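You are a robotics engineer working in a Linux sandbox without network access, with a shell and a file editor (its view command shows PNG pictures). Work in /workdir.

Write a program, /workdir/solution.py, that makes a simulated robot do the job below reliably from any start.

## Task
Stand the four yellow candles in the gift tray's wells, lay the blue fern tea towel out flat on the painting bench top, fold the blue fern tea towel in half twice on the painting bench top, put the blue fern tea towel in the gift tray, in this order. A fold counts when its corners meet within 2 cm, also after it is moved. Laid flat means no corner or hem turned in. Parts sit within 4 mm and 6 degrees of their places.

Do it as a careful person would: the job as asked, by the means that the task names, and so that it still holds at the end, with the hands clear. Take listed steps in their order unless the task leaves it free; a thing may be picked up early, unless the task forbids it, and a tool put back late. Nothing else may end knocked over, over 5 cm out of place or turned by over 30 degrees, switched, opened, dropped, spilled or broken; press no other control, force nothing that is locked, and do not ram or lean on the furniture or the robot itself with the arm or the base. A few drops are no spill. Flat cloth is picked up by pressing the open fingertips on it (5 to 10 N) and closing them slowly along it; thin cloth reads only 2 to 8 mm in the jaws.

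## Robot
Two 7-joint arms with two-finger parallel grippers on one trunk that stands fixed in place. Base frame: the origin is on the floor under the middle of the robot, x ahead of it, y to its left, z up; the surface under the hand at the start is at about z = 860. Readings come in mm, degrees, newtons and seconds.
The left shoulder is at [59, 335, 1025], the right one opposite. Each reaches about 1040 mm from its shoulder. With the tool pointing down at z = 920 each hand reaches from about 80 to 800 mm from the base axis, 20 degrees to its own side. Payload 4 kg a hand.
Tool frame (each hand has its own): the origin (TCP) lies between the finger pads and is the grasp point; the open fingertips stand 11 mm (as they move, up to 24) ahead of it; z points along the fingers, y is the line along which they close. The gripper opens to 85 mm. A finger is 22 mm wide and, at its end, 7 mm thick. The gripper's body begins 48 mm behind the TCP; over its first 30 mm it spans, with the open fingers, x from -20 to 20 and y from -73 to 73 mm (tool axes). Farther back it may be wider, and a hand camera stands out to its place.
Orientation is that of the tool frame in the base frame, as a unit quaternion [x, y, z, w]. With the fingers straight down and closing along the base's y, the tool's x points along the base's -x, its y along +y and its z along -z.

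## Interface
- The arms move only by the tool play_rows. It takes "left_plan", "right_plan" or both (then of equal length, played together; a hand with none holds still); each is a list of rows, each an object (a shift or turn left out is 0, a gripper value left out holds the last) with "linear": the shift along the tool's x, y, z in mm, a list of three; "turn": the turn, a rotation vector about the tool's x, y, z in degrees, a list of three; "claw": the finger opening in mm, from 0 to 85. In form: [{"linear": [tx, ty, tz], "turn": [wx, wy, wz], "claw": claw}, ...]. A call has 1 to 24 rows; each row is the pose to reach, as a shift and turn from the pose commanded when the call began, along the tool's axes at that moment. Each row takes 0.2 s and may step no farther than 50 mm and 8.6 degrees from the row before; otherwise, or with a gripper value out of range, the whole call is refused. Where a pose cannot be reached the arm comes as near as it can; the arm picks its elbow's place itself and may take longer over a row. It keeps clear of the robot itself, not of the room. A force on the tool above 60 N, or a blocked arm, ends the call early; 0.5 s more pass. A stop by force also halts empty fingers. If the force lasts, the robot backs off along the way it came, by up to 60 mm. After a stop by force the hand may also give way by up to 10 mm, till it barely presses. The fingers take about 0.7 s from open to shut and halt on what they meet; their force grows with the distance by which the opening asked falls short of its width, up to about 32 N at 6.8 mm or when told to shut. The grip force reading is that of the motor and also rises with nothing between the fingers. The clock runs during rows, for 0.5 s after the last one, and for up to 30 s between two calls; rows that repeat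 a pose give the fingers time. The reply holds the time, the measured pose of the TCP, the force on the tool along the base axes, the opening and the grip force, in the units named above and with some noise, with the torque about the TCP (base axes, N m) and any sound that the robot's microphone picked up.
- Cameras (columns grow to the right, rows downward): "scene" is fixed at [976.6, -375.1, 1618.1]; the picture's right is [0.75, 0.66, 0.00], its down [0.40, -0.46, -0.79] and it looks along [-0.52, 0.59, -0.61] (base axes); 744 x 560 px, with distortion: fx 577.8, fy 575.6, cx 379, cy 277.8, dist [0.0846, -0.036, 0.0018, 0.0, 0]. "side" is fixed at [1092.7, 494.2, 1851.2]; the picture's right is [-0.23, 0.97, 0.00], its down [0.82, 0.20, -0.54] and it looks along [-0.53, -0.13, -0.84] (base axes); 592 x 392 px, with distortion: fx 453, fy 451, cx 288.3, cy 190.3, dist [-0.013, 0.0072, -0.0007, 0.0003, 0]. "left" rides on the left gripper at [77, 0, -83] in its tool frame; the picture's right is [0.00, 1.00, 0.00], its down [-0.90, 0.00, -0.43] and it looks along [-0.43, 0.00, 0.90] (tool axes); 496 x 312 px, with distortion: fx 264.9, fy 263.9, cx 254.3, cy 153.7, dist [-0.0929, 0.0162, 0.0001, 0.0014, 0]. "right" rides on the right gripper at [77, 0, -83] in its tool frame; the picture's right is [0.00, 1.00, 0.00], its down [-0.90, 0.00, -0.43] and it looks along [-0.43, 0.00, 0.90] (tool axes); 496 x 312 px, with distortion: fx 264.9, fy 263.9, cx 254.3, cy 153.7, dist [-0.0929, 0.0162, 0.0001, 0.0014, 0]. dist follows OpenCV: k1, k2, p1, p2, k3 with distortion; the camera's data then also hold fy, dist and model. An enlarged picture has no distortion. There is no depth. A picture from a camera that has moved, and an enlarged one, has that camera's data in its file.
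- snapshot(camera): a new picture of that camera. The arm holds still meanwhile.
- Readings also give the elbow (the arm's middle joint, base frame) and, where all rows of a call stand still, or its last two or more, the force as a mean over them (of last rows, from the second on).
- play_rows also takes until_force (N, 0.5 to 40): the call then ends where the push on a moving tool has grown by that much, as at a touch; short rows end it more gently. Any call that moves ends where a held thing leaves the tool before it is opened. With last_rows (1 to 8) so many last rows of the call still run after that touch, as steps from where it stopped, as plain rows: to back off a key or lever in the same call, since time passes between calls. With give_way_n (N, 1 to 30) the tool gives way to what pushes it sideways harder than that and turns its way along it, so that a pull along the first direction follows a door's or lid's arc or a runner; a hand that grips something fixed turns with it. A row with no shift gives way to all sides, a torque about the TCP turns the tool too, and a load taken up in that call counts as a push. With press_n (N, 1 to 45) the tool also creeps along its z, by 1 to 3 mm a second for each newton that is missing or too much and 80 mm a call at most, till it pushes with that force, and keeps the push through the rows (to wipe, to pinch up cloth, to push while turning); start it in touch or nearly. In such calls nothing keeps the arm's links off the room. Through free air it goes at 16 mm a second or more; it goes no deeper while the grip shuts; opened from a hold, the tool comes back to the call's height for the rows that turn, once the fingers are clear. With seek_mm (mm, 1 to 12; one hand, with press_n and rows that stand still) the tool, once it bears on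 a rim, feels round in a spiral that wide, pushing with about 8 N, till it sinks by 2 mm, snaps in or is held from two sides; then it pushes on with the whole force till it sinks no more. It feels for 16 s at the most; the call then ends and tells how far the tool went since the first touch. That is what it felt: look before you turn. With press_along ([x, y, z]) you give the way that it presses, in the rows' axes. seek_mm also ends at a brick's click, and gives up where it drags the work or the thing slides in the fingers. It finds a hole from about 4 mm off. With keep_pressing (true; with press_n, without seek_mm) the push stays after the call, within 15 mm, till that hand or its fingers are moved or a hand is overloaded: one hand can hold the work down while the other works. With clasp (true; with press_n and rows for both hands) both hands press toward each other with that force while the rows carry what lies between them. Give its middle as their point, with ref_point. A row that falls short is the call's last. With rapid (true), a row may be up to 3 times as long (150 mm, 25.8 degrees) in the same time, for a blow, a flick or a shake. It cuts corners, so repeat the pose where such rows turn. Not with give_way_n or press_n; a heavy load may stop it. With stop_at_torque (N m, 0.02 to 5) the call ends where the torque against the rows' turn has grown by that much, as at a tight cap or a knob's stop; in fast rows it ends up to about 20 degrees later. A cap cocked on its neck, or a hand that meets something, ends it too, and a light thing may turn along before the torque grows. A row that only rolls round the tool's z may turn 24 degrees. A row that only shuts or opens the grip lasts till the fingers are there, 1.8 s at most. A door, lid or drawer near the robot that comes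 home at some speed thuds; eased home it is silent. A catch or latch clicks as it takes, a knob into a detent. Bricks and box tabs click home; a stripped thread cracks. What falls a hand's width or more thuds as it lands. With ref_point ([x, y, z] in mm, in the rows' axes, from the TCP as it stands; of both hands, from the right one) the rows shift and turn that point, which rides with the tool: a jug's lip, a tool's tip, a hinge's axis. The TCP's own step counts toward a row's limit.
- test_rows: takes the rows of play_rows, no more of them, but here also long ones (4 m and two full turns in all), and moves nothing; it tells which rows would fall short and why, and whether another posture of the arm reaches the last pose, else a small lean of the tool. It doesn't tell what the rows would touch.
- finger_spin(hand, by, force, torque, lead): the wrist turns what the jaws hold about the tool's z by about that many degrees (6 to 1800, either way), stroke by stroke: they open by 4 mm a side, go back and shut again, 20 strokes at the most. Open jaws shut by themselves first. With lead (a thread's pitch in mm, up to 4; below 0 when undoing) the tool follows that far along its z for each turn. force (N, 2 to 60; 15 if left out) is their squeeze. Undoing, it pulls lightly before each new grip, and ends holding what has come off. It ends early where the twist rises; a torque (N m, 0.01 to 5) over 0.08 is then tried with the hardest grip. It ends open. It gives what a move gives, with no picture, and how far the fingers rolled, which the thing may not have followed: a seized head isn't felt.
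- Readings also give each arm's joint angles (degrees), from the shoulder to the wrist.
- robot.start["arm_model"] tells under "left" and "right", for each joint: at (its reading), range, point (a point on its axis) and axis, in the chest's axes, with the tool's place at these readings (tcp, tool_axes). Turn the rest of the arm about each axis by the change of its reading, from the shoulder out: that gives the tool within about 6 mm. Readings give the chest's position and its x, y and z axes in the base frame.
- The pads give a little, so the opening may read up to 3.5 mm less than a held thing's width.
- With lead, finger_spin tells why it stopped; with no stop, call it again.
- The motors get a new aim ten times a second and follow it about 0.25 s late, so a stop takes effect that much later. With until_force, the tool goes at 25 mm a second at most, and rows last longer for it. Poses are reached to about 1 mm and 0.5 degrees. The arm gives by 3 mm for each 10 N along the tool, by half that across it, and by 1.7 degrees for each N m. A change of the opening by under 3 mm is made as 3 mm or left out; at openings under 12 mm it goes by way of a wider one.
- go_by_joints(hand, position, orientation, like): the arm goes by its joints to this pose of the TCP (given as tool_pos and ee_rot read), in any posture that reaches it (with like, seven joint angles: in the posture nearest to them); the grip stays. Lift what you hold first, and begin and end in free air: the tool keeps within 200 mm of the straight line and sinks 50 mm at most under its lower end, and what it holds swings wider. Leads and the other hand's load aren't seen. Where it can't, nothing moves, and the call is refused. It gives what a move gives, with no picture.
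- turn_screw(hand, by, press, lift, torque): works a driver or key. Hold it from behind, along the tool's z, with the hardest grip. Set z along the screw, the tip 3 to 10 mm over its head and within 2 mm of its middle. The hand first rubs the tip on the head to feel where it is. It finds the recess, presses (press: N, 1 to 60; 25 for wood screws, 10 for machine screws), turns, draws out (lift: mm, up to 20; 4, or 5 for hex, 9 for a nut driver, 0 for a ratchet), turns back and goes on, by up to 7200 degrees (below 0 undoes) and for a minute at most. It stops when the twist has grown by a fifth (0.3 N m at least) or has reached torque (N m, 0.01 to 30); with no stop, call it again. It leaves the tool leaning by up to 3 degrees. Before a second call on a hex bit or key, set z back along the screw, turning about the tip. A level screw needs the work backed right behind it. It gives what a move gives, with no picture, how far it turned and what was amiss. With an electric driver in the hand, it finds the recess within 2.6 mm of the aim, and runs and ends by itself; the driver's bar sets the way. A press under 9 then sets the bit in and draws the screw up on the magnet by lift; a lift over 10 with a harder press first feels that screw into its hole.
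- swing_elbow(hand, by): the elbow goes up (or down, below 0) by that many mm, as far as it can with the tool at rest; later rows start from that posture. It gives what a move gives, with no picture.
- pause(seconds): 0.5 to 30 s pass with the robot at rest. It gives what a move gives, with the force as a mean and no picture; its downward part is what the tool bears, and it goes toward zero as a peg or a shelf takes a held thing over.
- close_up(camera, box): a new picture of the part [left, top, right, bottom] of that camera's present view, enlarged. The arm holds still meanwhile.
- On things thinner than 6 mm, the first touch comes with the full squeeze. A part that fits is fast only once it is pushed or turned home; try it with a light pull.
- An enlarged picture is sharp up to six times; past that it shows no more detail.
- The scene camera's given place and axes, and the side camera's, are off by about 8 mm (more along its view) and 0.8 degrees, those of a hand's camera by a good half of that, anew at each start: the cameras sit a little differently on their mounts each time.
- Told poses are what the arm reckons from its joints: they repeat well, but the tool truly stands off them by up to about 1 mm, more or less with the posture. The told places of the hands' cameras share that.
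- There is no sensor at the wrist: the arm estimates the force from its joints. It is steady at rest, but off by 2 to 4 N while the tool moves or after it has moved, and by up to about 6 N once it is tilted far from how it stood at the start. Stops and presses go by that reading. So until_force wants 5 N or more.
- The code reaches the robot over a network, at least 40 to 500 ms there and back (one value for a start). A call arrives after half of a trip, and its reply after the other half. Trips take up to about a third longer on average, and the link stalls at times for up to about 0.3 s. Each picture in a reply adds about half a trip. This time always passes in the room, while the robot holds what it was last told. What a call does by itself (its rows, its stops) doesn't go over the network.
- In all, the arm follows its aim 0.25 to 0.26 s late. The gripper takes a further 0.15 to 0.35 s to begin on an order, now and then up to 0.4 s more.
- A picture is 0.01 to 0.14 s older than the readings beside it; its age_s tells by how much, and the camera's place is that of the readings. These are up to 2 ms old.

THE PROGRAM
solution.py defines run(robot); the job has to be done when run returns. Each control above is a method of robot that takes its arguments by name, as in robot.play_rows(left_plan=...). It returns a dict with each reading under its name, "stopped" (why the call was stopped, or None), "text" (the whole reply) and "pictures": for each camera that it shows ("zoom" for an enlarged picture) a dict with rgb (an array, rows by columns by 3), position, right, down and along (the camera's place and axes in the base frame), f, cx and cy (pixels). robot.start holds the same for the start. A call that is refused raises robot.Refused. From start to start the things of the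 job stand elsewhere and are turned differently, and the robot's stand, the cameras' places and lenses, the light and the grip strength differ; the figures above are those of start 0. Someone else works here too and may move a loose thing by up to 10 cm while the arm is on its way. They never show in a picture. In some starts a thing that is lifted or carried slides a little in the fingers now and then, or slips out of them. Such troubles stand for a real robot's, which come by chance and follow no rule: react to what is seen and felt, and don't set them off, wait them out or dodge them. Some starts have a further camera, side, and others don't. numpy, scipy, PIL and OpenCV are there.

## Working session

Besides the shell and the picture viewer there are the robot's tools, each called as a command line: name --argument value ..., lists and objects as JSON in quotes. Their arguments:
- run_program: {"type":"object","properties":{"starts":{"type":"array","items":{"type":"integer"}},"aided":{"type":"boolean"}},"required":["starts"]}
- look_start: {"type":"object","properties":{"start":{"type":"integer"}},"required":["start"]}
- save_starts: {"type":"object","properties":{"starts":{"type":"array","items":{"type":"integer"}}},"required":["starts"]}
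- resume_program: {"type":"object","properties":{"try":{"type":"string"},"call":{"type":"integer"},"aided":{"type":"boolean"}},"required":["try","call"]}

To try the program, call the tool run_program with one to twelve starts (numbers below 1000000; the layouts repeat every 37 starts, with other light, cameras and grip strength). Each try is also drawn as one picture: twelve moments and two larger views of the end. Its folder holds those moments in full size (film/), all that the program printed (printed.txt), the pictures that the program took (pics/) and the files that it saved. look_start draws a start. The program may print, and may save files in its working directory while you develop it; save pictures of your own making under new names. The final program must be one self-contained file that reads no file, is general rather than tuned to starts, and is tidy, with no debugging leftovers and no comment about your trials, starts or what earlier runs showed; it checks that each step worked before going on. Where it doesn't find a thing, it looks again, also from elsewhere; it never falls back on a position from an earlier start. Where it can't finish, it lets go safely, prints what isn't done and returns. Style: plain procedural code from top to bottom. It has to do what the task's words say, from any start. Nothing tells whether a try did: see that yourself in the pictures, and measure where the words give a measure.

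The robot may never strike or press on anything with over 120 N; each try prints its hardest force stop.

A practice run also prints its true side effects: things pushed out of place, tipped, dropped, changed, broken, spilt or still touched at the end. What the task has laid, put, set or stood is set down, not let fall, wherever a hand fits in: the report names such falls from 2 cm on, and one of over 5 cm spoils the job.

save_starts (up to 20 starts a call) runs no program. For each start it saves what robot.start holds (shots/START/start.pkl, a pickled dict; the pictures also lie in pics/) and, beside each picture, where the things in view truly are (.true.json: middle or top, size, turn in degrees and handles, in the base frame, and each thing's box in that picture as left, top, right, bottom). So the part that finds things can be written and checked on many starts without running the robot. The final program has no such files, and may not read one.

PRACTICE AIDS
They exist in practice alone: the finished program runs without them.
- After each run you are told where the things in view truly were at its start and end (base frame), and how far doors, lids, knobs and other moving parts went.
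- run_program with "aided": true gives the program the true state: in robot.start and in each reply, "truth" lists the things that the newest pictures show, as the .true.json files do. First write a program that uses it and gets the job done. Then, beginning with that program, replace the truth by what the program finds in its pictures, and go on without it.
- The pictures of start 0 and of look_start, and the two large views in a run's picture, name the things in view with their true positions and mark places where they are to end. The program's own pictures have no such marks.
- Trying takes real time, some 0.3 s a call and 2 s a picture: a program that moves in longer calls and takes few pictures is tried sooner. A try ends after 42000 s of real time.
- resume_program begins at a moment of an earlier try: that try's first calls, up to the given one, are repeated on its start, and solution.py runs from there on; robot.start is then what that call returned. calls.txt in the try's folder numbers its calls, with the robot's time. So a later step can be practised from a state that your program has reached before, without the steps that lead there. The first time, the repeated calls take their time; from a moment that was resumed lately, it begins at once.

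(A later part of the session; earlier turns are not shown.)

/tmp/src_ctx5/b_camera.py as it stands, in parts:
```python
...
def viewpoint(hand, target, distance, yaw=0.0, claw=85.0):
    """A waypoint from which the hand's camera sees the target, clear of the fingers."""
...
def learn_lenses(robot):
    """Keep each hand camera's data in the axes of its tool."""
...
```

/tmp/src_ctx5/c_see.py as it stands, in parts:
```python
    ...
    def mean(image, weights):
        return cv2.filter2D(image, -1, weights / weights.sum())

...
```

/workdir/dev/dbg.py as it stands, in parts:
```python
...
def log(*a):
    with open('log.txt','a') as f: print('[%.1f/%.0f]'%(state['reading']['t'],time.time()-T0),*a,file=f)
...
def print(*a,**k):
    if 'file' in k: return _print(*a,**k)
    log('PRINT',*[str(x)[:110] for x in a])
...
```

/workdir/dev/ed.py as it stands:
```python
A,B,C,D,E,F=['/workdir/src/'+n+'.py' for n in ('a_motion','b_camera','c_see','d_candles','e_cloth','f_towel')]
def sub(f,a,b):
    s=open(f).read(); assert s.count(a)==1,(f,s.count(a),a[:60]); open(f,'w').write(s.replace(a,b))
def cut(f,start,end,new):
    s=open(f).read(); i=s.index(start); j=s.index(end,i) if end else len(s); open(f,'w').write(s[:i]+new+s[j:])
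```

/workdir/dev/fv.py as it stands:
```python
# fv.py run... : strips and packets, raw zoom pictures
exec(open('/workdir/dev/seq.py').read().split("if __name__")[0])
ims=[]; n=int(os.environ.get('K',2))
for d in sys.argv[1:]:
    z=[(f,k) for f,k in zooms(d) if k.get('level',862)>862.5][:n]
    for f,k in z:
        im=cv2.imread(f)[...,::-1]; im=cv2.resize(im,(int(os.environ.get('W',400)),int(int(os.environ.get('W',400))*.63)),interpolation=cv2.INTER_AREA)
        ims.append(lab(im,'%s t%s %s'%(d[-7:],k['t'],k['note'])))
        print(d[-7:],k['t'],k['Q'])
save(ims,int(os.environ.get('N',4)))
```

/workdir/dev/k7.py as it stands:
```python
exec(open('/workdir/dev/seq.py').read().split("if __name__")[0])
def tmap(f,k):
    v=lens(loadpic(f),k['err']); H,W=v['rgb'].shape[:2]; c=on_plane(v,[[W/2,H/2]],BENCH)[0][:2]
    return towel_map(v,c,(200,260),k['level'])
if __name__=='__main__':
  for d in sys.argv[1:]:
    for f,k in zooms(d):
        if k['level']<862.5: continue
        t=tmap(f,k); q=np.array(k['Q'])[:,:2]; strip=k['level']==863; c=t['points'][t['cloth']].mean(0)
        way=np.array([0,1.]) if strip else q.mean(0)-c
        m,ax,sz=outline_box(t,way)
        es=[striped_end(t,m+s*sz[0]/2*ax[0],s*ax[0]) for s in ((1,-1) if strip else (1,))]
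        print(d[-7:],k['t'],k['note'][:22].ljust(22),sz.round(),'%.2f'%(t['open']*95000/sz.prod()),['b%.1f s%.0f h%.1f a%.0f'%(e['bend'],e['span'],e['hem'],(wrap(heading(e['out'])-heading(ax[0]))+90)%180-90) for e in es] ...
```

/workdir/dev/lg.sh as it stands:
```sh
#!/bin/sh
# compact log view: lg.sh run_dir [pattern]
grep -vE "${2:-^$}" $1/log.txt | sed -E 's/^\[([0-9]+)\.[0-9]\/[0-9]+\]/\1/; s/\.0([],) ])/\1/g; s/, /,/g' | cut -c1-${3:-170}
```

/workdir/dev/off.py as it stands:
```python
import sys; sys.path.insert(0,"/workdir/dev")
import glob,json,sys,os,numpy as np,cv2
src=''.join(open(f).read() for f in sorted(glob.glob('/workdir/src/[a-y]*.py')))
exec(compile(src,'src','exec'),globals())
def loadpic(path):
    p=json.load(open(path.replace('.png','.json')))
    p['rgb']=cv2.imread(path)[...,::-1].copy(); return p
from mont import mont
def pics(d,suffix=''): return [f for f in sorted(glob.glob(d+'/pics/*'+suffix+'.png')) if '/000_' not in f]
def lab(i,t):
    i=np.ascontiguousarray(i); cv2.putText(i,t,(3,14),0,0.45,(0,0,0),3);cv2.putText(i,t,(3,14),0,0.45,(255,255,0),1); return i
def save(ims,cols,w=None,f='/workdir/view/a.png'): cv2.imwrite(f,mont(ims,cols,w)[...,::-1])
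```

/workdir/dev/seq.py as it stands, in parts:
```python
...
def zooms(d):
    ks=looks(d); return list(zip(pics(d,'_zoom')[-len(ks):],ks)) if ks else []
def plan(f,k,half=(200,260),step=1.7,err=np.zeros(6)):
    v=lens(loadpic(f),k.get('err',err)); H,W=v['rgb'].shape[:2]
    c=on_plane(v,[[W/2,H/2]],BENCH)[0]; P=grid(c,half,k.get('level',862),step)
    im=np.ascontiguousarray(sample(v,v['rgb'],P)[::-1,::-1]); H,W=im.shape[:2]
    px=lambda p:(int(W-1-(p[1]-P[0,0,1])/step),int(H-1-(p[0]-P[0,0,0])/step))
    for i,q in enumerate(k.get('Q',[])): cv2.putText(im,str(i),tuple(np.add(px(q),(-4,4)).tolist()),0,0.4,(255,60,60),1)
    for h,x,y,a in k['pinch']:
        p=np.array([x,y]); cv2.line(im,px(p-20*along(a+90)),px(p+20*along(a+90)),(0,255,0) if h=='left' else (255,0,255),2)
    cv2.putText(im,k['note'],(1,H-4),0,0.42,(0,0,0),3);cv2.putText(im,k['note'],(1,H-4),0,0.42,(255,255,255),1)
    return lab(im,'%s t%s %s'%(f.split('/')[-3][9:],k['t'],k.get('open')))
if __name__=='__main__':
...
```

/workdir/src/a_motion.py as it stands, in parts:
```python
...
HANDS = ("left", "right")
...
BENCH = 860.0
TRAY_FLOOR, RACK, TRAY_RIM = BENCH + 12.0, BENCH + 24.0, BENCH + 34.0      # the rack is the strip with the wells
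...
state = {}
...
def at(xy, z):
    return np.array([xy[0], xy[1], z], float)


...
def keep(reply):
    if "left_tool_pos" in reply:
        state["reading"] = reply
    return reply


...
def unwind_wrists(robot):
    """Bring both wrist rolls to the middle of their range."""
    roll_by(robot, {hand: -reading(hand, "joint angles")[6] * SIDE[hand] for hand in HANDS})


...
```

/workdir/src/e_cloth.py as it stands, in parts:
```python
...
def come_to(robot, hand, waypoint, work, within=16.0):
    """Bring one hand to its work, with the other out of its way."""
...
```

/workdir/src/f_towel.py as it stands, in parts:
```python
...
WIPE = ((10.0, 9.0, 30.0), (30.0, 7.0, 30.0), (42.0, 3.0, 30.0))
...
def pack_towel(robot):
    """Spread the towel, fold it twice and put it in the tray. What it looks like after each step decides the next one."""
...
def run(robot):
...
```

```bash
cd /workdir && cat > dev/smoke.py <<'EOF'
# replays recorded towel maps through pack_towel with a perfect arm, to catch slips in the code
exec(open('/workdir/dev/k7.py').read().split("if __name__=='__main__':\n  for d")[0])
import pickle
class Done(Exception): pass
class Mock:
    class Refused(Exception): pass
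    def __init__(s,start,pic): s.start=start; s.r={k:v for k,v in start.items() if k!='pictures'}; s.r['stopped']=None; s.pic=pic; s.rows=0; s.minz=1e9
    def play_rows(s,**k):
        s.r=dict(s.r)
        for h in HANDS:
            P=k.get(h+'_plan')
            if not P: continue
            assert 1<=len(P)<=24; json.dumps(P); s.rows+=len(P)
            p0=np.array(s.r[h+'_tool_pos']); R0=Rotation.from_quat(s.r[h+'_ee_rot']); lp,lr=np.zeros(3),Rotation.identity()
            for row in P:
                p=np.array(row.get('linear',[0,0,0.])); r=Rotation.from_rotvec(np.radians(row.get('turn',[0,0,0.]))); d=(lr.inv()*r).as_rotvec()
                if np.linalg.norm(p-lp)>50 or np.degrees(np.linalg.norm(d))>(24 if np.abs(d[:2]).max()<1e-3 else 8.6): print('  REFUSED'); raise s.Refused('step')
                lp,lr=p,r
                if 'claw' in row: s.r[h+'_finger_gap']=max(row['claw'],2.5)
            s.r[h+'_tool_pos']=(p0+R0.apply(lp)).tolist(); s.r[h+'_ee_rot']=(R0*lr).as_quat().tolist()
        return s.r
    def snapshot(s,camera): return dict(s.r,pictures={camera:s.pic})
    def go_by_joints(s,**k): json.dumps(k); return s.r
    def pause(s,**k): return s.r
for d in sys.argv[1:]:
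    n=d.split('start')[-1]; st=pickle.load(open('/workdir/shots/%d/start.pkl'%(int(n)%37),'rb'))
    L=open(d+'/log.txt').read(); pl=np.array(ast.literal_eval(re.search(r'room (\[.*\])',L).group(1)))
    T=json.load(open(glob.glob('/workdir/shots/%d/**/*scene.true.json'%(int(n)%37),recursive=True)[0])); T=T if isinstance(T,list) else T.get('things',T)
    X,Y,_=[t for t in T if 'bench top' in t['name'] and 'top' in t][0]['top']
    rb=Mock(st,st['pictures']['left']); state.clear(); keep(st); learn_lenses(rb); unwind_wrists(rb)
    apart=np.clip(Y+27,355,627)
    state.update({'edge':pl[0]-160,'place':pl,'tried':[],'tray side':np.array([0,1.,0]),'room':{1.:min(apart-200,330),-1.:-280.},'towel hand':'right','tray hand':'left' if Y>0 else 'right',
      'finger row':{h:190 for h in HANDS},'wells':np.array([[X-295+k*58.5,Y+27,RACK] for k in (-1.5,-.5,.5,1.5)]),'towel':np.array([[X-300,Y-600,870.]])})
    Z=zooms(d)
    def look_at_towel(robot,hand,near,distance=470.,level=BENCH+2):
        if not Z: raise Done
        come_to(robot,hand,viewpoint(hand,at(near,level),distance),near,150.)
        f,k=Z.pop(0); t=tmap(f,k); t['middle']=t['points'][t['cloth']].mean(0); return t
    check_unmoved=lambda *a:None
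    look_at_tray=lambda *a,**k:(None,np.zeros(4,bool))
    try: pack_towel(rb); print(n,'end',rb.rows)
    except Done: print(n,'ran out',rb.rows)
    except GiveUp as e: print(n,e)
EOF
time python3 dev/smoke.py runs/036_start{1,4,0,32,5}
```

```text
1 end 1053
4 ran out 1021
0 ran out 1165
32 ran out 628
5 ran out 1816
real	0m32.961s
user	0m32.501s
sys	0m0.696s
```

run_program --starts '[1,3,5,11,13,17,21,24,27,31,32,34]' --aided true

```text
start 1: the program ran to its end; ended at 369 s after 165 calls; force stops 2, the hardest at 60 N; side effects: none; picture: runs/037_start1/film.png
truly, at the start (base frame, mm): beeswax votive middle [398.0, -155.0, 898.0], turned -90.0 degrees; beeswax votive middle [461.0, -189.0, 898.0], turned 91.0 degrees; beeswax votive middle [528.0, -155.0, 898.0], turned -90.0 degrees; beeswax votive middle [598.0, -247.0, 877.0], turned 6.0 degrees; blue fern tea towel middle [489.0, -724.0, 879.0], its own corners [[371.0, -814.0, 862.0], [522.0, -774.0, 861.0], [620.0, -722.0, 861.0], [423.0, -663.0, 863.0]], 32% lying open; painting bench top top [790.0, -100.0, 860.0], turned -90.0 degrees; gift tray top [495.0, 47.0, 872.0], turned -90.0 degrees; gift tray middle [495.0, 20.0, 881.0], turned -90.0 degrees; gift parts board middle [495.0, -20.0, 864.0], turned -90.0 degrees
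truly, at the end (base frame, mm): beeswax votive middle [398.0, -155.0, 898.0], turned -90.0 degrees; beeswax votive middle [392.0, -214.0, 877.0], turned -69.0 degrees; beeswax votive middle [528.0, -155.0, 898.0], turned -90.0 degrees; beeswax votive middle [583.0, -72.0, 902.0], turned 124.0 degrees; blue fern tea towel middle [475.0, -474.0, 867.0], its own corners [[534.0, -585.0, 867.0], [533.0, -579.0, 874.0], [489.0, -599.0, 868.0], [540.0, -379.0, 861.0]], 31% lying open; painting bench top top [790.0, -100.0, 860.0], turned -90.0 degrees; gift tray top [495.0, 47.0, 872.0], turned -90.0 degrees; gift tray middle [495.0, 20.0, 881.0], turned -90.0 degrees; gift parts board middle [495.0, -20.0, 864.0], turned -90.0 degrees; blue handled flat brush middle [761.0, 171.0, 866.0], turned -87.0 degrees; yellow t-shirt middle [691.0, 420.0, 892.0], its own corners (two of the hem, then the upper outer ends) [[636.0, 382.0, 861.0], [675.0, 404.0, 861.0], [772.0, 372.0, 865.0], [653.0, 511.0, 861.0]], the middle of its top edge [768.0, 467.0, 869.0], 23% lying open; wide priming brush middle [761.0, 100.0, 866.0], turned -92.0 degrees; glass muller middle [780.0, -600.0, 910.0], turned 90.0 degrees; red filbert brush middle [770.0, 241.0, 865.0], turned -90.0 degrees

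start 3: the program ran to its end; ended at 378 s after 192 calls; force stops 0; side effects: none; picture: runs/037_start3/film.png
truly, at the start (base frame, mm): beeswax votive middle [424.0, -195.0, 877.0], turned 179.0 degrees; beeswax votive middle [484.0, -117.0, 898.0], turned 124.0 degrees; beeswax votive middle [577.0, -105.0, 898.0], turned -90.0 degrees; beeswax votive middle [720.0, -121.0, 877.0], turned 87.0 degrees; blue fern tea towel middle [535.0, -701.0, 879.0], its own corners [[470.0, -791.0, 865.0], [549.0, -733.0, 861.0], [615.0, -731.0, 862.0], [501.0, -623.0, 861.0]], 26% lying open; painting bench top top [840.0, -50.0, 860.0], turned -90.0 degrees; gift tray top [545.0, 97.0, 872.0], turned -90.0 degrees; yellow t-shirt middle [742.0, 470.0, 892.0], its own corners (two of the hem, then the upper outer ends) [[686.0, 432.0, 861.0], [726.0, 453.0, 861.0], [822.0, 422.0, 865.0], [703.0, 561.0, 861.0]], the middle of its top edge [818.0, 517.0, 869.0], 23% lying open
truly, at the end (base frame, mm): beeswax votive middle [458.0, -23.0, 902.0], turned 153.0 degrees; beeswax votive middle [484.0, -117.0, 898.0], turned 124.0 degrees; beeswax votive middle [577.0, -105.0, 898.0], turned -90.0 degrees; beeswax votive middle [720.0, -121.0, 877.0], turned 87.0 degrees; blue fern tea towel middle [535.0, -398.0, 866.0], its own corners [[425.0, -275.0, 861.0], [520.0, -197.0, 861.0], [612.0, -402.0, 861.0], [542.0, -601.0, 874.0]], 69% lying open; painting bench top top [840.0, -50.0, 860.0], turned -90.0 degrees; gift tray top [545.0, 97.0, 872.0], turned -90.0 degrees; gift tray middle [545.0, 70.0, 881.0], turned -90.0 degrees; gift parts board middle [545.0, 30.0, 864.0], turned -90.0 degrees; blue handled flat brush middle [811.0, 221.0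, 866.0], turned -87.0 degrees; wide priming brush middle [811.0, 150.0, 866.0], turned -92.0 degrees

start 5: the program ran to its end; ended at 356 s after 165 calls; force stops 0; side effects: none; picture: runs/037_start5/film.png
truly, at the start (base frame, mm): beeswax votive middle [575.0, 100.0, 877.0], turned -176.0 degrees; beeswax votive middle [562.0, 195.0, 898.0], turned -90.0 degrees; beeswax votive middle [479.0, 179.0, 898.0], turned 120.0 degrees; beeswax votive middle [655.0, 187.0, 898.0], turned -18.0 degrees; blue fern tea towel middle [581.0, -353.0, 876.0], its own corners [[459.0, -447.0, 863.0], [607.0, -407.0, 861.0], [716.0, -371.0, 863.0], [573.0, -252.0, 861.0]], 33% lying open; painting bench top top [890.0, 250.0, 860.0], turned -90.0 degrees; gift tray top [595.0, 397.0, 872.0], turned -90.0 degrees
truly, at the end (base frame, mm): beeswax votive middle [567.0, 277.0, 902.0], turned -121.0 degrees; beeswax votive middle [562.0, 195.0, 898.0], turned -90.0 degrees; beeswax votive middle [479.0, 179.0, 898.0], turned 120.0 degrees; beeswax votive middle [655.0, 187.0, 898.0], turned -18.0 degrees; blue fern tea towel middle [596.0, 392.0, 876.0], its own corners [[513.0, 329.0, 874.0], [512.0, 330.0, 873.0], [503.0, 339.0, 876.0], [501.0, 336.0, 873.0]], 26% lying open; painting bench top top [890.0, 250.0, 860.0], turned -90.0 degrees; gift tray top [595.0, 397.0, 872.0], turned -90.0 degrees; gift tray middle [595.0, 370.0, 881.0], turned -90.0 degrees; gift parts board middle [595.0, 330.0, 864.0], turned -90.0 degrees; wide priming brush middle [861.0, 450.0, 866.0], turned -92.0 degrees; blue handled flat brush middle [861.0, 521.0, 866.0], turned -87.0 degrees; red filbert brush middle [870.0, 591.0, 865.0], turned -90.0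 degrees
truly, parts that move: painting bench top right drawer slides from 0 (shut) to 601 (open) mm: 0 at the start, 0 to 0 on the way, 0 at the end; painting bench bottom right drawer slides from 0 (shut) to 601 (open) mm: 0 at the start, 0 to 0 on the way, 0 at the end; painting bench top left drawer slides from 0 (shut) to 601 (open) mm: 0 at the start, 0 to 0 on the way, 0 at the end; painting bench top far right drawer slides from 0 (shut) to 601 (open) mm: 0 at the start, 0 to 0 on the way, 0 at the end; painting bench bottom far right drawer slides from 0 (shut) to 601 (open) mm: 0 at the start, 0 to 0 on the way, 0 at the end; painting bench bottom left drawer slides from 0 (shut) to 601 (open) mm: 0 at the start, 0 to 0 on the way, 0 at the end

start 11: the program ran to its end; ended at 338 s after 135 calls; force stops 0; side effects: none; picture: runs/037_start11/film.png
truly, at the start (base frame, mm): beeswax votive middle [372.0, 247.0, 898.0], turned -161.0 degrees; beeswax votive middle [471.0, 216.0, 898.0], turned 8.0 degrees; beeswax votive middle [527.0, 245.0, 898.0], turned -90.0 degrees; beeswax votive middle [604.0, 261.0, 898.0], turned -19.0 degrees; blue fern tea towel middle [477.0, -299.0, 876.0], its own corners [[419.0, -406.0, 866.0], [500.0, -359.0, 861.0], [611.0, -290.0, 881.0], [441.0, -179.0, 861.0]], 34% lying open; painting bench top top [790.0, 300.0, 860.0], turned -90.0 degrees; gift tray top [495.0, 447.0, 872.0], turned -90.0 degrees; gift tray middle [495.0, 420.0, 881.0], turned -90.0 degrees
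truly, at the end (base frame, mm): beeswax votive middle [372.0, 247.0, 898.0], turned -161.0 degrees; beeswax votive middle [471.0, 216.0, 898.0], turned 8.0 degrees; beeswax votive middle [527.0, 245.0, 898.0], turned -90.0 degrees; beeswax votive middle [604.0, 261.0, 898.0], turned -19.0 degrees; blue fern tea towel middle [497.0, 448.0, 876.0], its own corners [[410.0, 390.0, 873.0], [413.0, 387.0, 877.0], [401.0, 389.0, 878.0], [408.0, 387.0, 881.0]], 26% lying open; painting bench top top [790.0, 300.0, 860.0], turned -90.0 degrees; gift tray top [495.0, 447.0, 872.0], turned -90.0 degrees; gift tray middle [495.0, 420.0, 881.0], turned -90.0 degrees; gift parts board middle [495.0, 380.0, 864.0], turned -90.0 degrees; wide priming brush middle [761.0, 500.0, 866.0], turned -92.0 degrees; blue handled flat brush middle [761.0, 571.0, 866.0], turned -87.0 degrees; glass muller middle [780.0, -200.0, 910.0], turned 90.0 degrees; wooden palette middle [730.0, -380.0, 862.0], turned -86.0 degrees; red filbert brush middle [770.0, 641.0, 865.0], turned -90.0 degrees
truly, parts that move: painting bench top far right drawer slides from 0 (shut) to 601 (open) mm: 0 at the start, 0 to 0 on the way, 0 at the end; painting bench top right drawer slides from 0 (shut) to 601 (open) mm: 0 at the start, 0 to 0 on the way, 0 at the end; painting bench bottom far right drawer slides from 0 (shut) to 601 (open) mm: 0 at the start, 0 to 0 on the way, 0 at the end; painting bench bottom right drawer slides from 0 (shut) to 601 (open) mm: 0 at the start, 0 to 0 on the way, 0 at the end

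start 13: the program ran to its end; ended at 374 s after 158 calls; force stops 0; side effects: none; picture: runs/037_start13/film.png
truly, at the start (base frame, mm): beeswax votive middle [439.0, 132.0, 898.0], turned -32.0 degrees; beeswax votive middle [512.0, 145.0, 898.0], turned -90.0 degrees; beeswax votive middle [577.0, 145.0, 898.0], turned -90.0 degrees; beeswax votive middle [655.0, 118.0, 898.0], turned 36.0 degrees; blue fern tea towel middle [542.0, -433.0, 876.0], its own corners [[451.0, -536.0, 861.0], [580.0, -509.0, 861.0], [700.0, -405.0, 873.0], [531.0, -373.0, 862.0]], 34% lying open; painting bench top top [840.0, 200.0, 860.0], turned -90.0 degrees; gift tray top [545.0, 347.0, 872.0], turned -90.0 degrees; gift parts board middle [545.0, 280.0, 864.0], turned -90.0 degrees; gift tray middle [545.0, 320.0, 881.0], turned -90.0 degrees
truly, at the end (base frame, mm): beeswax votive middle [439.0, 132.0, 898.0], turned -32.0 degrees; beeswax votive middle [512.0, 145.0, 898.0], turned -90.0 degrees; beeswax votive middle [577.0, 145.0, 898.0], turned -90.0 degrees; beeswax votive middle [650.0, 124.0, 898.0], turned 30.0 degrees; blue fern tea towel middle [549.0, 344.0, 877.0], its own corners [[459.0, 284.0, 874.0], [460.0, 345.0, 878.0], [456.0, 309.0, 874.0], [462.0, 283.0, 875.0]], 25% lying open; painting bench top top [840.0, 200.0, 860.0], turned -90.0 degrees; gift tray top [545.0, 347.0, 872.0], turned -90.0 degrees; gift tray middle [545.0, 320.0, 881.0], turned -90.0 degrees; gift parts board middle [545.0, 280.0, 864.0], turned -90.0 degrees; wide priming brush middle [811.0, 400.0, 866.0], turned -92.0 degrees; blue handled flat brush middle [811.0, 471.0, 866.0], turned -87.0 degrees

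start 17: the program ran to its end; ended at 595 s after 213 calls; force stops 0; side effects: none; picture: runs/037_start17/film.png
truly, at the start (base frame, mm): beeswax votive middle [397.0, 245.0, 898.0], turned -90.0 degrees; beeswax votive middle [462.0, 245.0, 898.0], turned -90.0 degrees; beeswax votive middle [527.0, 245.0, 898.0], turned -90.0 degrees; beeswax votive middle [619.0, 235.0, 898.0], turned -69.0 degrees; blue fern tea towel middle [480.0, -288.0, 878.0], its own corners [[382.0, -388.0, 863.0], [506.0, -340.0, 861.0], [607.0, -287.0, 866.0], [476.0, -215.0, 861.0]], 28% lying open; painting bench top top [790.0, 300.0, 860.0], turned -90.0 degrees; gift tray top [495.0, 447.0, 872.0], turned -90.0 degrees; gift parts board middle [495.0, 380.0, 864.0], turned -90.0 degrees; gift tray middle [495.0, 420.0, 881.0], turned -90.0 degrees
truly, at the end (base frame, mm): beeswax votive middle [397.0, 245.0, 898.0], turned -90.0 degrees; beeswax votive middle [462.0, 245.0, 898.0], turned -90.0 degrees; beeswax votive middle [527.0, 245.0, 898.0], turned -90.0 degrees; beeswax votive middle [619.0, 235.0, 898.0], turned -69.0 degrees; blue fern tea towel middle [554.0, -33.0, 864.0], its own corners [[627.0, 192.0, 869.0], [425.0, 52.0, 881.0], [628.0, -256.0, 870.0], [462.0, -118.0, 890.0]], 58% lying open; painting bench top top [790.0, 300.0, 860.0], turned -90.0 degrees; gift tray top [495.0, 447.0, 872.0], turned -90.0 degrees; gift tray middle [495.0, 420.0, 881.0], turned -90.0 degrees; gift parts board middle [495.0, 380.0, 864.0], turned -90.0 degrees; wide priming brush middle [761.0, 500.0, 866.0], turned -92.0 degrees; blue handled flat brush middle [761.0, 571.0, 866.0], turned -87.0 degrees; red filbert brush middle [770.0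, 641.0, 865.0], turned -90.0 degrees; yellow t-shirt middle [691.0, 820.0, 892.0], its own corners (two of the hem, then the upper outer ends) [[635.0, 782.0, 861.0], [675.0, 804.0, 861.0], [772.0, 772.0, 865.0], [653.0, 911.0, 861.0]], the middle of its top edge [768.0, 867.0, 869.0], 23% lying open

start 21: the program ran to its end; ended at 423 s after 153 calls; force stops 0; side effects: none; picture: runs/037_start21/film.png
truly, at the start (base frame, mm): beeswax votive middle [379.0, 348.0, 898.0], turned -177.0 degrees; beeswax votive middle [463.0, 345.0, 898.0], turned -90.0 degrees; beeswax votive middle [527.0, 345.0, 898.0], turned -90.0 degrees; beeswax votive middle [603.0, 342.0, 898.0], turned -123.0 degrees; blue fern tea towel middle [482.0, -242.0, 879.0], its own corners [[366.0, -335.0, 863.0], [508.0, -308.0, 861.0], [597.0, -256.0, 861.0], [414.0, -185.0, 861.0]], 30% lying open; painting bench top top [790.0, 400.0, 860.0], turned -90.0 degrees; gift tray top [495.0, 547.0, 872.0], turned -90.0 degrees; gift parts board middle [495.0, 480.0, 864.0], turned -90.0 degrees; gift tray middle [495.0, 520.0, 881.0], turned -90.0 degrees; glass muller middle [780.0, -100.0, 910.0], turned 90.0 degrees
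truly, at the end (base frame, mm): beeswax votive middle [379.0, 348.0, 898.0], turned -177.0 degrees; beeswax votive middle [463.0, 345.0, 898.0], turned -90.0 degrees; beeswax votive middle [527.0, 345.0, 898.0], turned -90.0 degrees; beeswax votive middle [603.0, 342.0, 898.0], turned -123.0 degrees; blue fern tea towel middle [494.0, 547.0, 877.0], its own corners [[401.0, 483.0, 874.0], [408.0, 481.0, 889.0], [412.0, 486.0, 873.0], [407.0, 499.0, 877.0]], 26% lying open; painting bench top top [790.0, 400.0, 860.0], turned -90.0 degrees; gift tray top [495.0, 547.0, 872.0], turned -90.0 degrees; gift tray middle [495.0, 520.0, 881.0], turned -90.0 degrees; gift parts board middle [495.0, 480.0, 864.0], turned -90.0 degrees; wide priming brush middle [761.0, 600.0, 866.0], turned -92.0 degrees; wooden palette middle [730.0, -280.0, 862.0], turned -86.0 degrees; blue handled flat brush middle [761.0, 671.0, 866.0], turned -87.0 degrees; glass muller middle [780.0, -100.0, 910.0], turned 90.0 degrees; red filbert brush middle [770.0, 741.0, 865.0], turned -90.0 degrees

start 24: the program ran to its end; ended at 417 s after 164 calls; force stops 0; side effects: none; picture: runs/037_start24/film.png
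truly, at the start (base frame, mm): beeswax votive middle [448.0, 195.0, 898.0], turned -90.0 degrees; beeswax votive middle [513.0, 195.0, 898.0], turned -90.0 degrees; beeswax votive middle [573.0, 186.0, 898.0], turned 26.0 degrees; beeswax votive middle [642.0, 195.0, 898.0], turned -90.0 degrees; blue fern tea towel middle [544.0, -331.0, 876.0], its own corners [[481.0, -452.0, 866.0], [566.0, -389.0, 861.0], [671.0, -320.0, 867.0], [471.0, -259.0, 867.0]], 31% lying open; painting bench top top [840.0, 250.0, 860.0], turned -90.0 degrees; gift tray top [545.0, 397.0, 872.0], turned -90.0 degrees
truly, at the end (base frame, mm): beeswax votive middle [448.0, 195.0, 898.0], turned -90.0 degrees; beeswax votive middle [513.0, 195.0, 898.0], turned -90.0 degrees; beeswax votive middle [573.0, 186.0, 898.0], turned 27.0 degrees; beeswax votive middle [642.0, 195.0, 898.0], turned -90.0 degrees; blue fern tea towel middle [547.0, 398.0, 876.0], its own corners [[461.0, 338.0, 873.0], [462.0, 337.0, 874.0], [453.0, 338.0, 880.0], [459.0, 336.0, 883.0]], 27% lying open; painting bench top top [840.0, 250.0, 860.0], turned -90.0 degrees; gift tray top [545.0, 397.0, 872.0], turned -90.0 degrees; gift tray middle [545.0, 370.0, 881.0], turned -90.0 degrees; gift parts board middle [545.0, 330.0, 864.0], turned -90.0 degrees; wide priming brush middle [811.0, 450.0, 866.0], turned -92.0 degrees; blue handled flat brush middle [811.0, 521.0, 866.0], turned -87.0 degrees; glass muller middle [830.0, -250.0, 910.0], turned 90.0 degrees; red filbert brush middle [820.0, 591.0, 865.0], turned -90.0 degrees

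start 27: the program ran to its end; ended at 313 s after 138 calls; force stops 0; side effects: none; picture: runs/037_start27/film.png
truly, at the start (base frame, mm): beeswax votive middle [490.0, 69.0, 898.0], turned -142.0 degrees; beeswax votive middle [553.0, 73.0, 898.0], turned -45.0 degrees; beeswax votive middle [622.0, 75.0, 898.0], turned 96.0 degrees; beeswax votive middle [692.0, 95.0, 898.0], turned -90.0 degrees; blue fern tea towel middle [593.0, -397.0, 879.0], its own corners [[509.0, -492.0, 880.0], [625.0, -468.0, 861.0], [745.0, -396.0, 861.0], [578.0, -311.0, 871.0]], 27% lying open; painting bench top top [890.0, 150.0, 860.0], turned -90.0 degrees; gift tray top [595.0, 297.0, 872.0], turned -90.0 degrees
truly, at the end (base frame, mm): beeswax votive middle [490.0, 69.0, 898.0], turned -142.0 degrees; beeswax votive middle [553.0, 74.0, 898.0], turned -44.0 degrees; beeswax votive middle [622.0, 75.0, 898.0], turned 96.0 degrees; beeswax votive middle [692.0, 95.0, 898.0], turned -90.0 degrees; blue fern tea towel middle [595.0, 291.0, 877.0], its own corners [[509.0, 226.0, 874.0], [502.0, 253.0, 873.0], [507.0, 229.0, 880.0], [504.0, 226.0, 875.0]], 28% lying open; painting bench top top [890.0, 150.0, 860.0], turned -90.0 degrees; gift tray top [595.0, 297.0, 872.0], turned -90.0 degrees; gift tray middle [595.0, 270.0, 881.0], turned -90.0 degrees; gift parts board middle [595.0, 230.0, 864.0], turned -90.0 degrees; wide priming brush middle [861.0, 350.0, 866.0], turned -92.0 degrees; blue handled flat brush middle [861.0, 421.0, 866.0], turned -87.0 degrees

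start 31: the program ran to its end; ended at 615 s after 229 calls; force stops 0; side effects: none; picture: runs/037_start31/film.png
truly, at the start (base frame, mm): beeswax votive middle [347.0, 595.0, 898.0], turned -90.0 degrees; beeswax votive middle [419.0, 561.0, 898.0], turned -78.0 degrees; beeswax votive middle [477.0, 595.0, 898.0], turned -90.0 degrees; beeswax votive middle [620.0, 603.0, 877.0], turned -89.0 degrees; blue fern tea towel middle [435.0, 48.0, 881.0], its own corners [[327.0, -41.0, 861.0], [464.0, 10.0, 861.0], [540.0, 64.0, 934.0], [337.0, 95.0, 861.0]], 27% lying open; painting bench top top [740.0, 650.0, 860.0], turned -90.0 degrees; gift tray top [445.0, 797.0, 872.0], turned -90.0 degrees; gift parts board middle [445.0, 730.0, 864.0], turned -90.0 degrees; gift tray middle [445.0, 770.0, 881.0], turned -90.0 degrees; wooden palette middle [680.0, -30.0, 862.0], turned -86.0 degrees; glass muller middle [730.0, 150.0, 910.0], turned 90.0 degrees
truly, at the end (base frame, mm): beeswax votive middle [347.0, 595.0, 898.0], turned -90.0 degrees; beeswax votive middle [419.0, 561.0, 898.0], turned -78.0 degrees; beeswax votive middle [477.0, 595.0, 898.0], turned -90.0 degrees; beeswax votive middle [620.0, 603.0, 877.0], turned -89.0 degrees; blue fern tea towel middle [447.0, 799.0, 876.0], its own corners [[358.0, 742.0, 887.0], [366.0, 737.0, 893.0], [362.0, 733.0, 881.0], [365.0, 734.0, 884.0]], 27% lying open; painting bench top top [740.0, 650.0, 860.0], turned -90.0 degrees; gift tray top [445.0, 797.0, 872.0], turned -90.0 degrees; gift tray middle [445.0, 770.0, 881.0], turned -90.0 degrees; gift parts board middle [445.0, 730.0, 864.0], turned -90.0 degrees; wide priming brush middle [711.0, 850.0, 866.0], turned -92.0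 degrees; wet green brush middle [730.0, -220.0, 865.0], turned -89.0 degrees; blue handled flat brush middle [711.0, 921.0, 866.0], turned -87.0 degrees; wooden palette middle [673.0, -16.0, 862.0], turned -83.0 degrees; red filbert brush middle [720.0, 991.0, 865.0], turned -90.0 degrees
truly, parts that move: painting bench top far right drawer slides from 0 (shut) to 601 (open) mm: 0 at the start, 0 to 0 on the way, 0 at the end; painting bench bottom far right drawer slides from 0 (shut) to 601 (open) mm: 0 at the start, 0 to 0 on the way, 0 at the end; painting bench top right drawer slides from 0 (shut) to 601 (open) mm: 0 at the start, 0 to 0 on the way, 0 at the end; painting bench bottom right drawer slides from 0 (shut) to 601 (open) mm: 0 at the start, 0 to 0 on the way, 0 at the end; brush spinner crank turns from 0 (shut) to 360 (open) degrees: -0 at the start, -0 to -0 on the way, -0 at the end; painting bench top left drawer slides from 0 (shut) to 601 (open) mm: 0 at the start, 0 to 0 on the way, 0 at the end; painting bench bottom left drawer slides from 0 (shut) to 601 (open) mm: 0 at the start, 0 to 0 on the way, 0 at the end

start 32: the program ran to its end; ended at 462 s after 192 calls; force stops 0; side effects: none; picture: runs/037_start32/film.png
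truly, at the start (base frame, mm): beeswax votive middle [421.0, 309.0, 898.0], turned 58.0 degrees; beeswax votive middle [513.0, 295.0, 898.0], turned -90.0 degrees; beeswax votive middle [577.0, 295.0, 898.0], turned -90.0 degrees; beeswax votive middle [642.0, 295.0, 898.0], turned -90.0 degrees; blue fern tea towel middle [538.0, -281.0, 877.0], its own corners [[464.0, -372.0, 863.0], [582.0, -339.0, 861.0], [641.0, -303.0, 870.0], [527.0, -194.0, 864.0]], 24% lying open; painting bench top top [840.0, 350.0, 860.0], turned -90.0 degrees; gift tray top [545.0, 497.0, 872.0], turned -90.0 degrees; gift parts board middle [545.0, 430.0, 864.0], turned -90.0 degrees; gift tray middle [545.0, 470.0, 881.0], turned -90.0 degrees; glass muller middle [830.0, -150.0, 910.0], turned 90.0 degrees
truly, at the end (base frame, mm): beeswax votive middle [421.0, 309.0, 898.0], turned 58.0 degrees; beeswax votive middle [513.0, 295.0, 898.0], turned -90.0 degrees; beeswax votive middle [577.0, 295.0, 898.0], turned -90.0 degrees; beeswax votive middle [642.0, 295.0, 898.0], turned -90.0 degrees; blue fern tea towel middle [545.0, 500.0, 877.0], its own corners [[449.0, 445.0, 880.0], [458.0, 439.0, 888.0], [463.0, 434.0, 879.0], [466.0, 432.0, 881.0]], 27% lying open; painting bench top top [840.0, 350.0, 860.0], turned -90.0 degrees; gift tray top [545.0, 497.0, 872.0], turned -90.0 degrees; gift tray middle [545.0, 470.0, 881.0], turned -90.0 degrees; gift parts board middle [545.0, 430.0, 864.0], turned -90.0 degrees; wide priming brush middle [811.0, 550.0, 866.0], turned -92.0 degrees; blue handled flat brush middle [811.0, 621.0, 866.0], turned -87.0 degrees; wooden palette middle [780.0, -330.0, 862.0], turned -86.0 degrees; glass muller middle [835.0, -148.0, 910.0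], turned 90.0 degrees

start 34: the program ran to its end; ended at 552 s after 247 calls; force stops 0; side effects: none; picture: runs/037_start34/film.png
truly, at the start (base frame, mm): beeswax votive middle [447.0, 195.0, 898.0], turned -90.0 degrees; beeswax votive middle [512.0, 195.0, 898.0], turned -90.0 degrees; beeswax votive middle [577.0, 195.0, 898.0], turned -90.0 degrees; beeswax votive middle [629.0, 169.0, 898.0], turned 72.0 degrees; blue fern tea towel middle [542.0, -368.0, 878.0], its own corners [[464.0, -474.0, 861.0], [569.0, -424.0, 861.0], [673.0, -362.0, 861.0], [469.0, -266.0, 861.0]], 32% lying open; painting bench top top [840.0, 250.0, 860.0], turned -90.0 degrees; gift tray top [545.0, 397.0, 872.0], turned -90.0 degrees; gift parts board middle [545.0, 330.0, 864.0], turned -90.0 degrees; gift tray middle [545.0, 370.0, 881.0], turned -90.0 degrees
truly, at the end (base frame, mm): beeswax votive middle [447.0, 195.0, 898.0], turned -90.0 degrees; beeswax votive middle [512.0, 195.0, 898.0], turned -90.0 degrees; beeswax votive middle [577.0, 195.0, 898.0], turned -90.0 degrees; beeswax votive middle [629.0, 169.0, 898.0], turned 72.0 degrees; blue fern tea towel middle [551.0, 394.0, 879.0], its own corners [[460.0, 373.0, 873.0], [454.0, 346.0, 877.0], [473.0, 341.0, 873.0], [500.0, 371.0, 874.0]], 24% lying open; painting bench top top [840.0, 250.0, 860.0], turned -90.0 degrees; gift tray top [545.0, 397.0, 872.0], turned -90.0 degrees; gift tray middle [545.0, 370.0, 881.0], turned -90.0 degrees; gift parts board middle [545.0, 330.0, 864.0], turned -90.0 degrees; wide priming brush middle [811.0, 450.0, 866.0], turned -92.0 degrees; blue handled flat brush middle [811.0, 521.0, 866.0], turned -87.0 degrees; glass muller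 middle [830.0, -250.0, 910.0], turned 90.0 degrees; red filbert brush middle [820.0, 591.0, 865.0], turned -90.0 degrees
```

```bash
cd /workdir
R="runs/037_start"; N=12 STEPMM=3.7 python3 dev/seq.py $(for s in 1 3 5 11 13 17 21 24 27 31 32 34; do echo $R$s; done); for s in 1 3 5 11 13 17 21 24 27 31 32 34; do echo "== $s"; grep -E "PRINT|STOP|SHORT|CRASH" $R$s/log.txt | sed -E 's/^\[([0-9]+)\.[0-9]\/[0-9]+\]/\1/' | cut -c1-130; done
```

```text
== 1
267 PRINT Taking up the towel again: the cloth is not in the fingers
284 STOP stopped in row 4 (right hand): the force on the tool passed its limit at 60 N (the reading
284 PRINT Taking up the towel again: stopped in row 4 (right hand): the force on the tool passed its limit at 60 N (the readings a
296 SHORT {right:(([475.4, -239.6, 886.0],-1.93,[-0.1, -2.5],None),([475.4, -239.6, 864.0],-1.93,[-0.1, -2.5],None))}
296 PRINT Taking up the towel again: the right hand fell short
301 SHORT {right:([481.8, -243.2, 960.0],None,None,None)}
301 PRINT Taking up the towel again: the right hand fell short
311 STOP stopped in row 4 (right hand): the force on the tool passed its limit at 60 N (the reading
311 PRINT Taking up the towel again: stopped in row 4 (right hand): the force on the tool passed its limit at 60 N (the readings a
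324 SHORT {right:(([475.7, -248.9, 886.0],0.22,[0.0, -2.5],None),([475.7, -248.9, 864.0],0.22,[0.0, -2.5],None))}
324 PRINT Taking up the towel again: the right hand fell short
368 PRINT Not done: late
== 3
42 STOP stopped in row 4 (right hand): the held thing left the tool; the commanded pose is now the
42 PRINT Beginning a candle again: stopped in row 4 (right hand): the held thing left the tool; the commanded pose is now the meas
120 STOP stopped in row 4 (left hand): the held thing left the tool; the commanded pose is now the 
120 PRINT Spreading the towel again: the cloth is not in the fingers
141 PRINT Spreading the towel again: the cloth is not in the fingers
211 PRINT Spreading the towel again: the cloth is not in the fingers
377 PRINT Not done: enough
== 5
== 11
== 13
346 SHORT {left:(([455.6, 346.0, 917.0],None,None,None),([447.6, 346.0, 980.0],-90.00,0.00,None))}
346 PRINT Taking up the towel again: the left hand fell short
373 PRINT Not done: late
== 17
593 PRINT Not done: enough
== 21
== 24
== 27
== 31
== 32
== 34
414 STOP stopped in row 4 (right hand): the held thing left the tool; the commanded pose is now the
```

View /workdir/view/a.png

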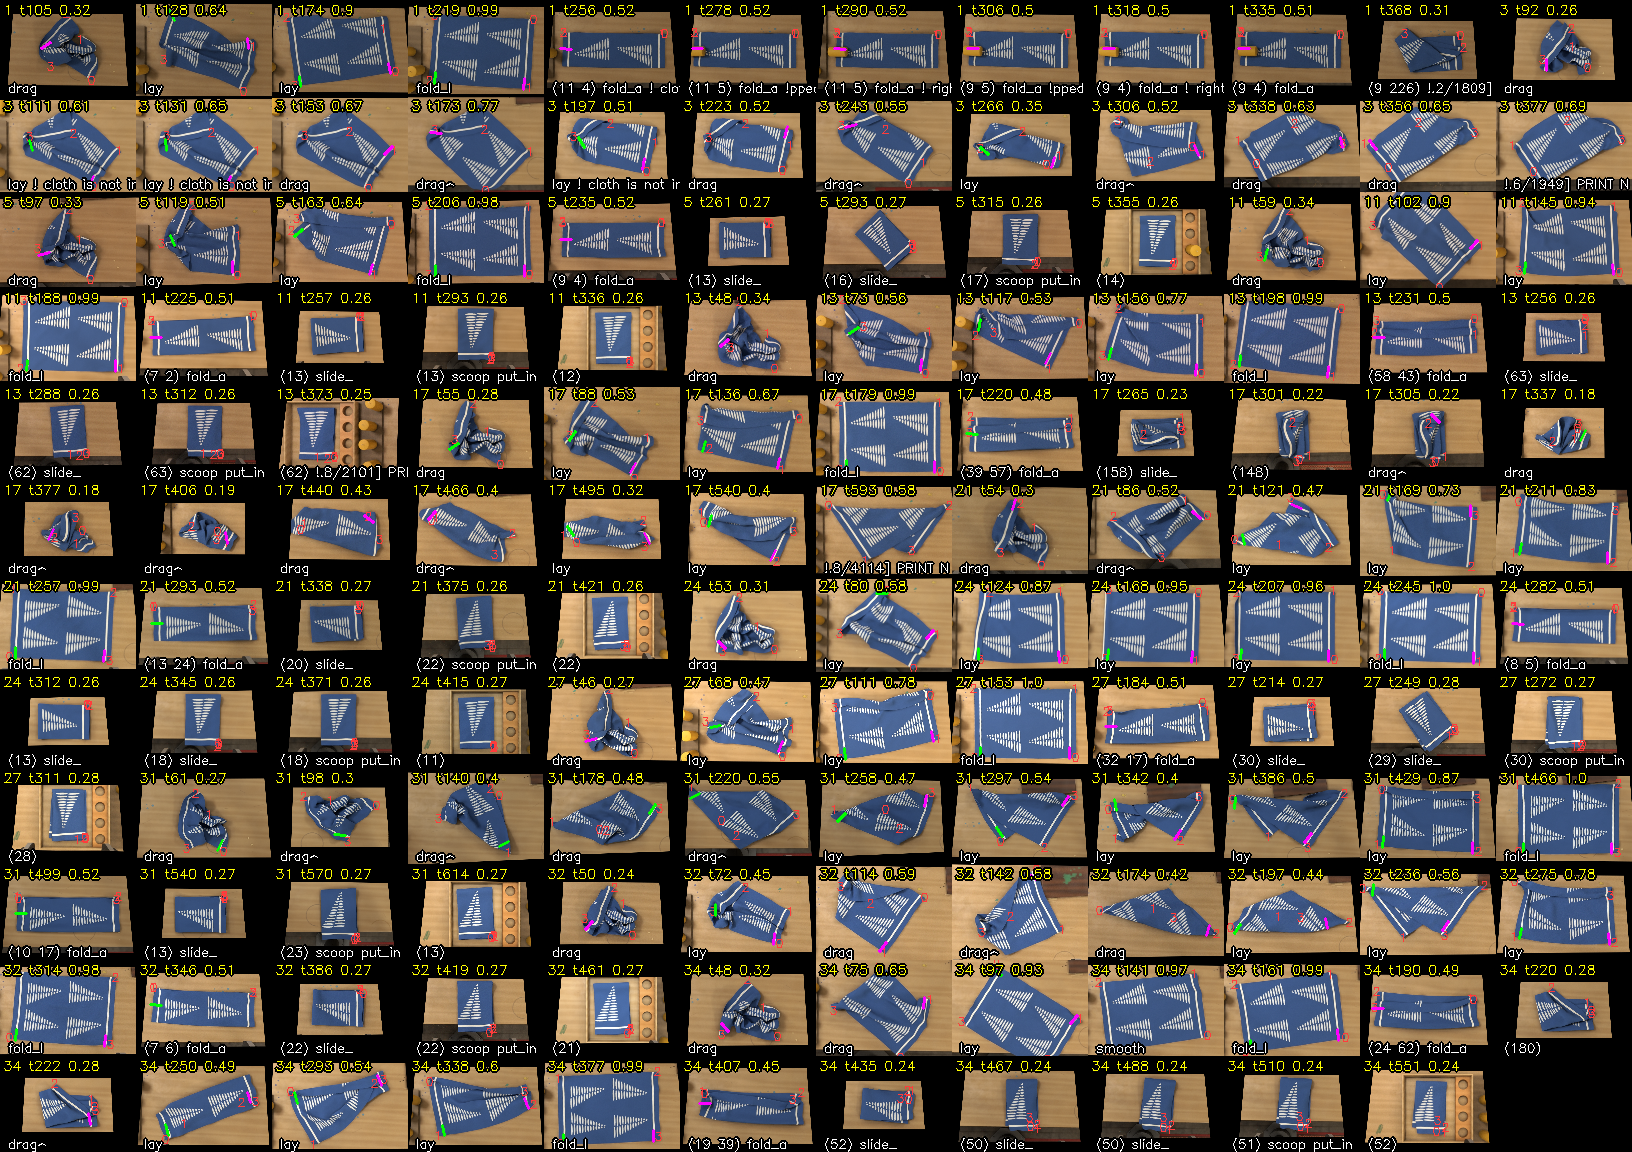

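```bash
cd /workdir && cat > dev/fv.py <<'EOF'
# fv.py level run... : raw zoom pictures of the strips (863), packets (865) or trays (878)
exec(open('/workdir/dev/seq.py').read().split("if __name__")[0])
ims=[]; n=int(os.environ.get('K',1)); W=int(os.environ.get('W',400))
for d in sys.argv[2:]:
    Z=zooms(d); z=[(f,k) for i,(f,k) in enumerate(Z) if k.get('level',862)==float(sys.argv[1]) and Z[i-1][1]['level']!=k['level']][:n]
    for f,k in z:
        im=cv2.imread(f)[...,::-1]; im=cv2.resize(im,(W,int(W*.63)),interpolation=cv2.INTER_AREA)
        if sys.argv[1]=='863': im=im[int(W*.08):int(W*.55)]
        ims.append(lab(im,'%s t%s %s'%(d[-7:],k['t'],k['note'])))
        print(d[-7:],k['t'],str(k['Q']).replace(' ',''))
save(ims,int(os.environ.get('N',4)))
EOF
R="runs/037_start"; K=2 python3 dev/fv.py 863 $(for s in 1 5 11 13 17 21 24 27 31 32 34; do echo $R$s; done); for s in 1 5 11 13 17 21 24 27 31 32 34; do echo -n "$s: "; sh dev/lg.sh $R$s "^$" 200| grep -A6 "DO fold_l" | grep -E "shut|corner_near" | sed -E 's/ F\[[^]]*\]//g; s/corner_near ->//; s/^[0-9]+ +//' | tr '\n' ' '; echo; done
```

```text
_start1 256 [[531,-604,866],[531,-597,874],[534,-229,864],[537,-228,861]]
_start5 235 [[625,-260,874],[624,-265,867],[628,109,868],[626,109,872]]
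start11 225 [[542,-225,866],[539,-220,869],[524,150,868],[525,151,867]]
start13 231 [[616,-307,871],[558,-310,867],[565,63,871],[607,56,871]]
start17 220 [[520,-186,881],[555,-198,868],[561,175,861],[504,179,864]]
start21 293 [[539,197,877],[540,198,864],[547,-172,864],[525,-168,873]]
start24 282 [[578,-258,866],[577,-255,873],[584,118,870],[585,117,865]]
start27 184 [[655,-347,869],[628,-364,864],[622,11,864],[626,0,877]]
start31 499 [[479,226,863],[487,231,861],[484,-144,869],[473,-136,880]]
start32 346 [[601,197,868],[603,196,861],[583,-174,871],[584,-168,872]]
start34 190 [[592,-256,882],[596,-245,861],[622,103,861],[561,110,865]]
start34 407 [[593,79,893],[599,89,878],[594,-277,861],[570,-246,863]]
1: shut l z1 gap 2 gf 24 r z1 gap 2.3 gf 24 [535,-232.4] [532,-599.9] 
5: shut l z1 gap 2.4 gf 39 r z2 gap 2.4 gf 39 [627.9,105.5] [626.5,-264.6] 
11: shut l z1 gap 2.4 gf 10 r z1 gap 2.9 gf 7 [533.6,151.1] [525.8,-218.9] 
13: shut l z1 gap 3.6 gf 8 r z1 gap 4.8 gf 5 [601.6,56.8] [576.7,-306.8] 
17: shut l z1 gap 3.5 gf 8 r z2 gap 6.1 gf 16 [524.3,177] [513.9,-191.3] 
21: shut l z1 gap 2.3 gf 41 r z2 gap 1.7 gf 40 [539.7,194.1] [549.4,-170.5] 
24: shut l z1 gap 6.3 gf 6 r z1 gap 2.2 gf 24 [586.2,117.6] [578.4,-258.2] 
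27: shut l z1 gap 2.8 gf 30 r z1 gap 2 gf 30 [617.6,8.5] [628.9,-362.9] 
31: shut l z2 gap 2 gf 20 r z1 gap 2.8 gf 21 [488,230.2] [480.4,-144.7] 
32: shut l z1 gap 3 gf 28 r z1 gap 2.2 gf 28 [599.6,198] [581.7,-172.6] 
34: shut l z0 gap 2.4 gf 23 r z1 gap 2.4 gf 23 [581.4,108.8] [606,-257.7] shut l z0 gap 1.9 gf 21 r z1 gap 1.9 gf 22 [571.4,89.4] [585.6,-275.8] 
```

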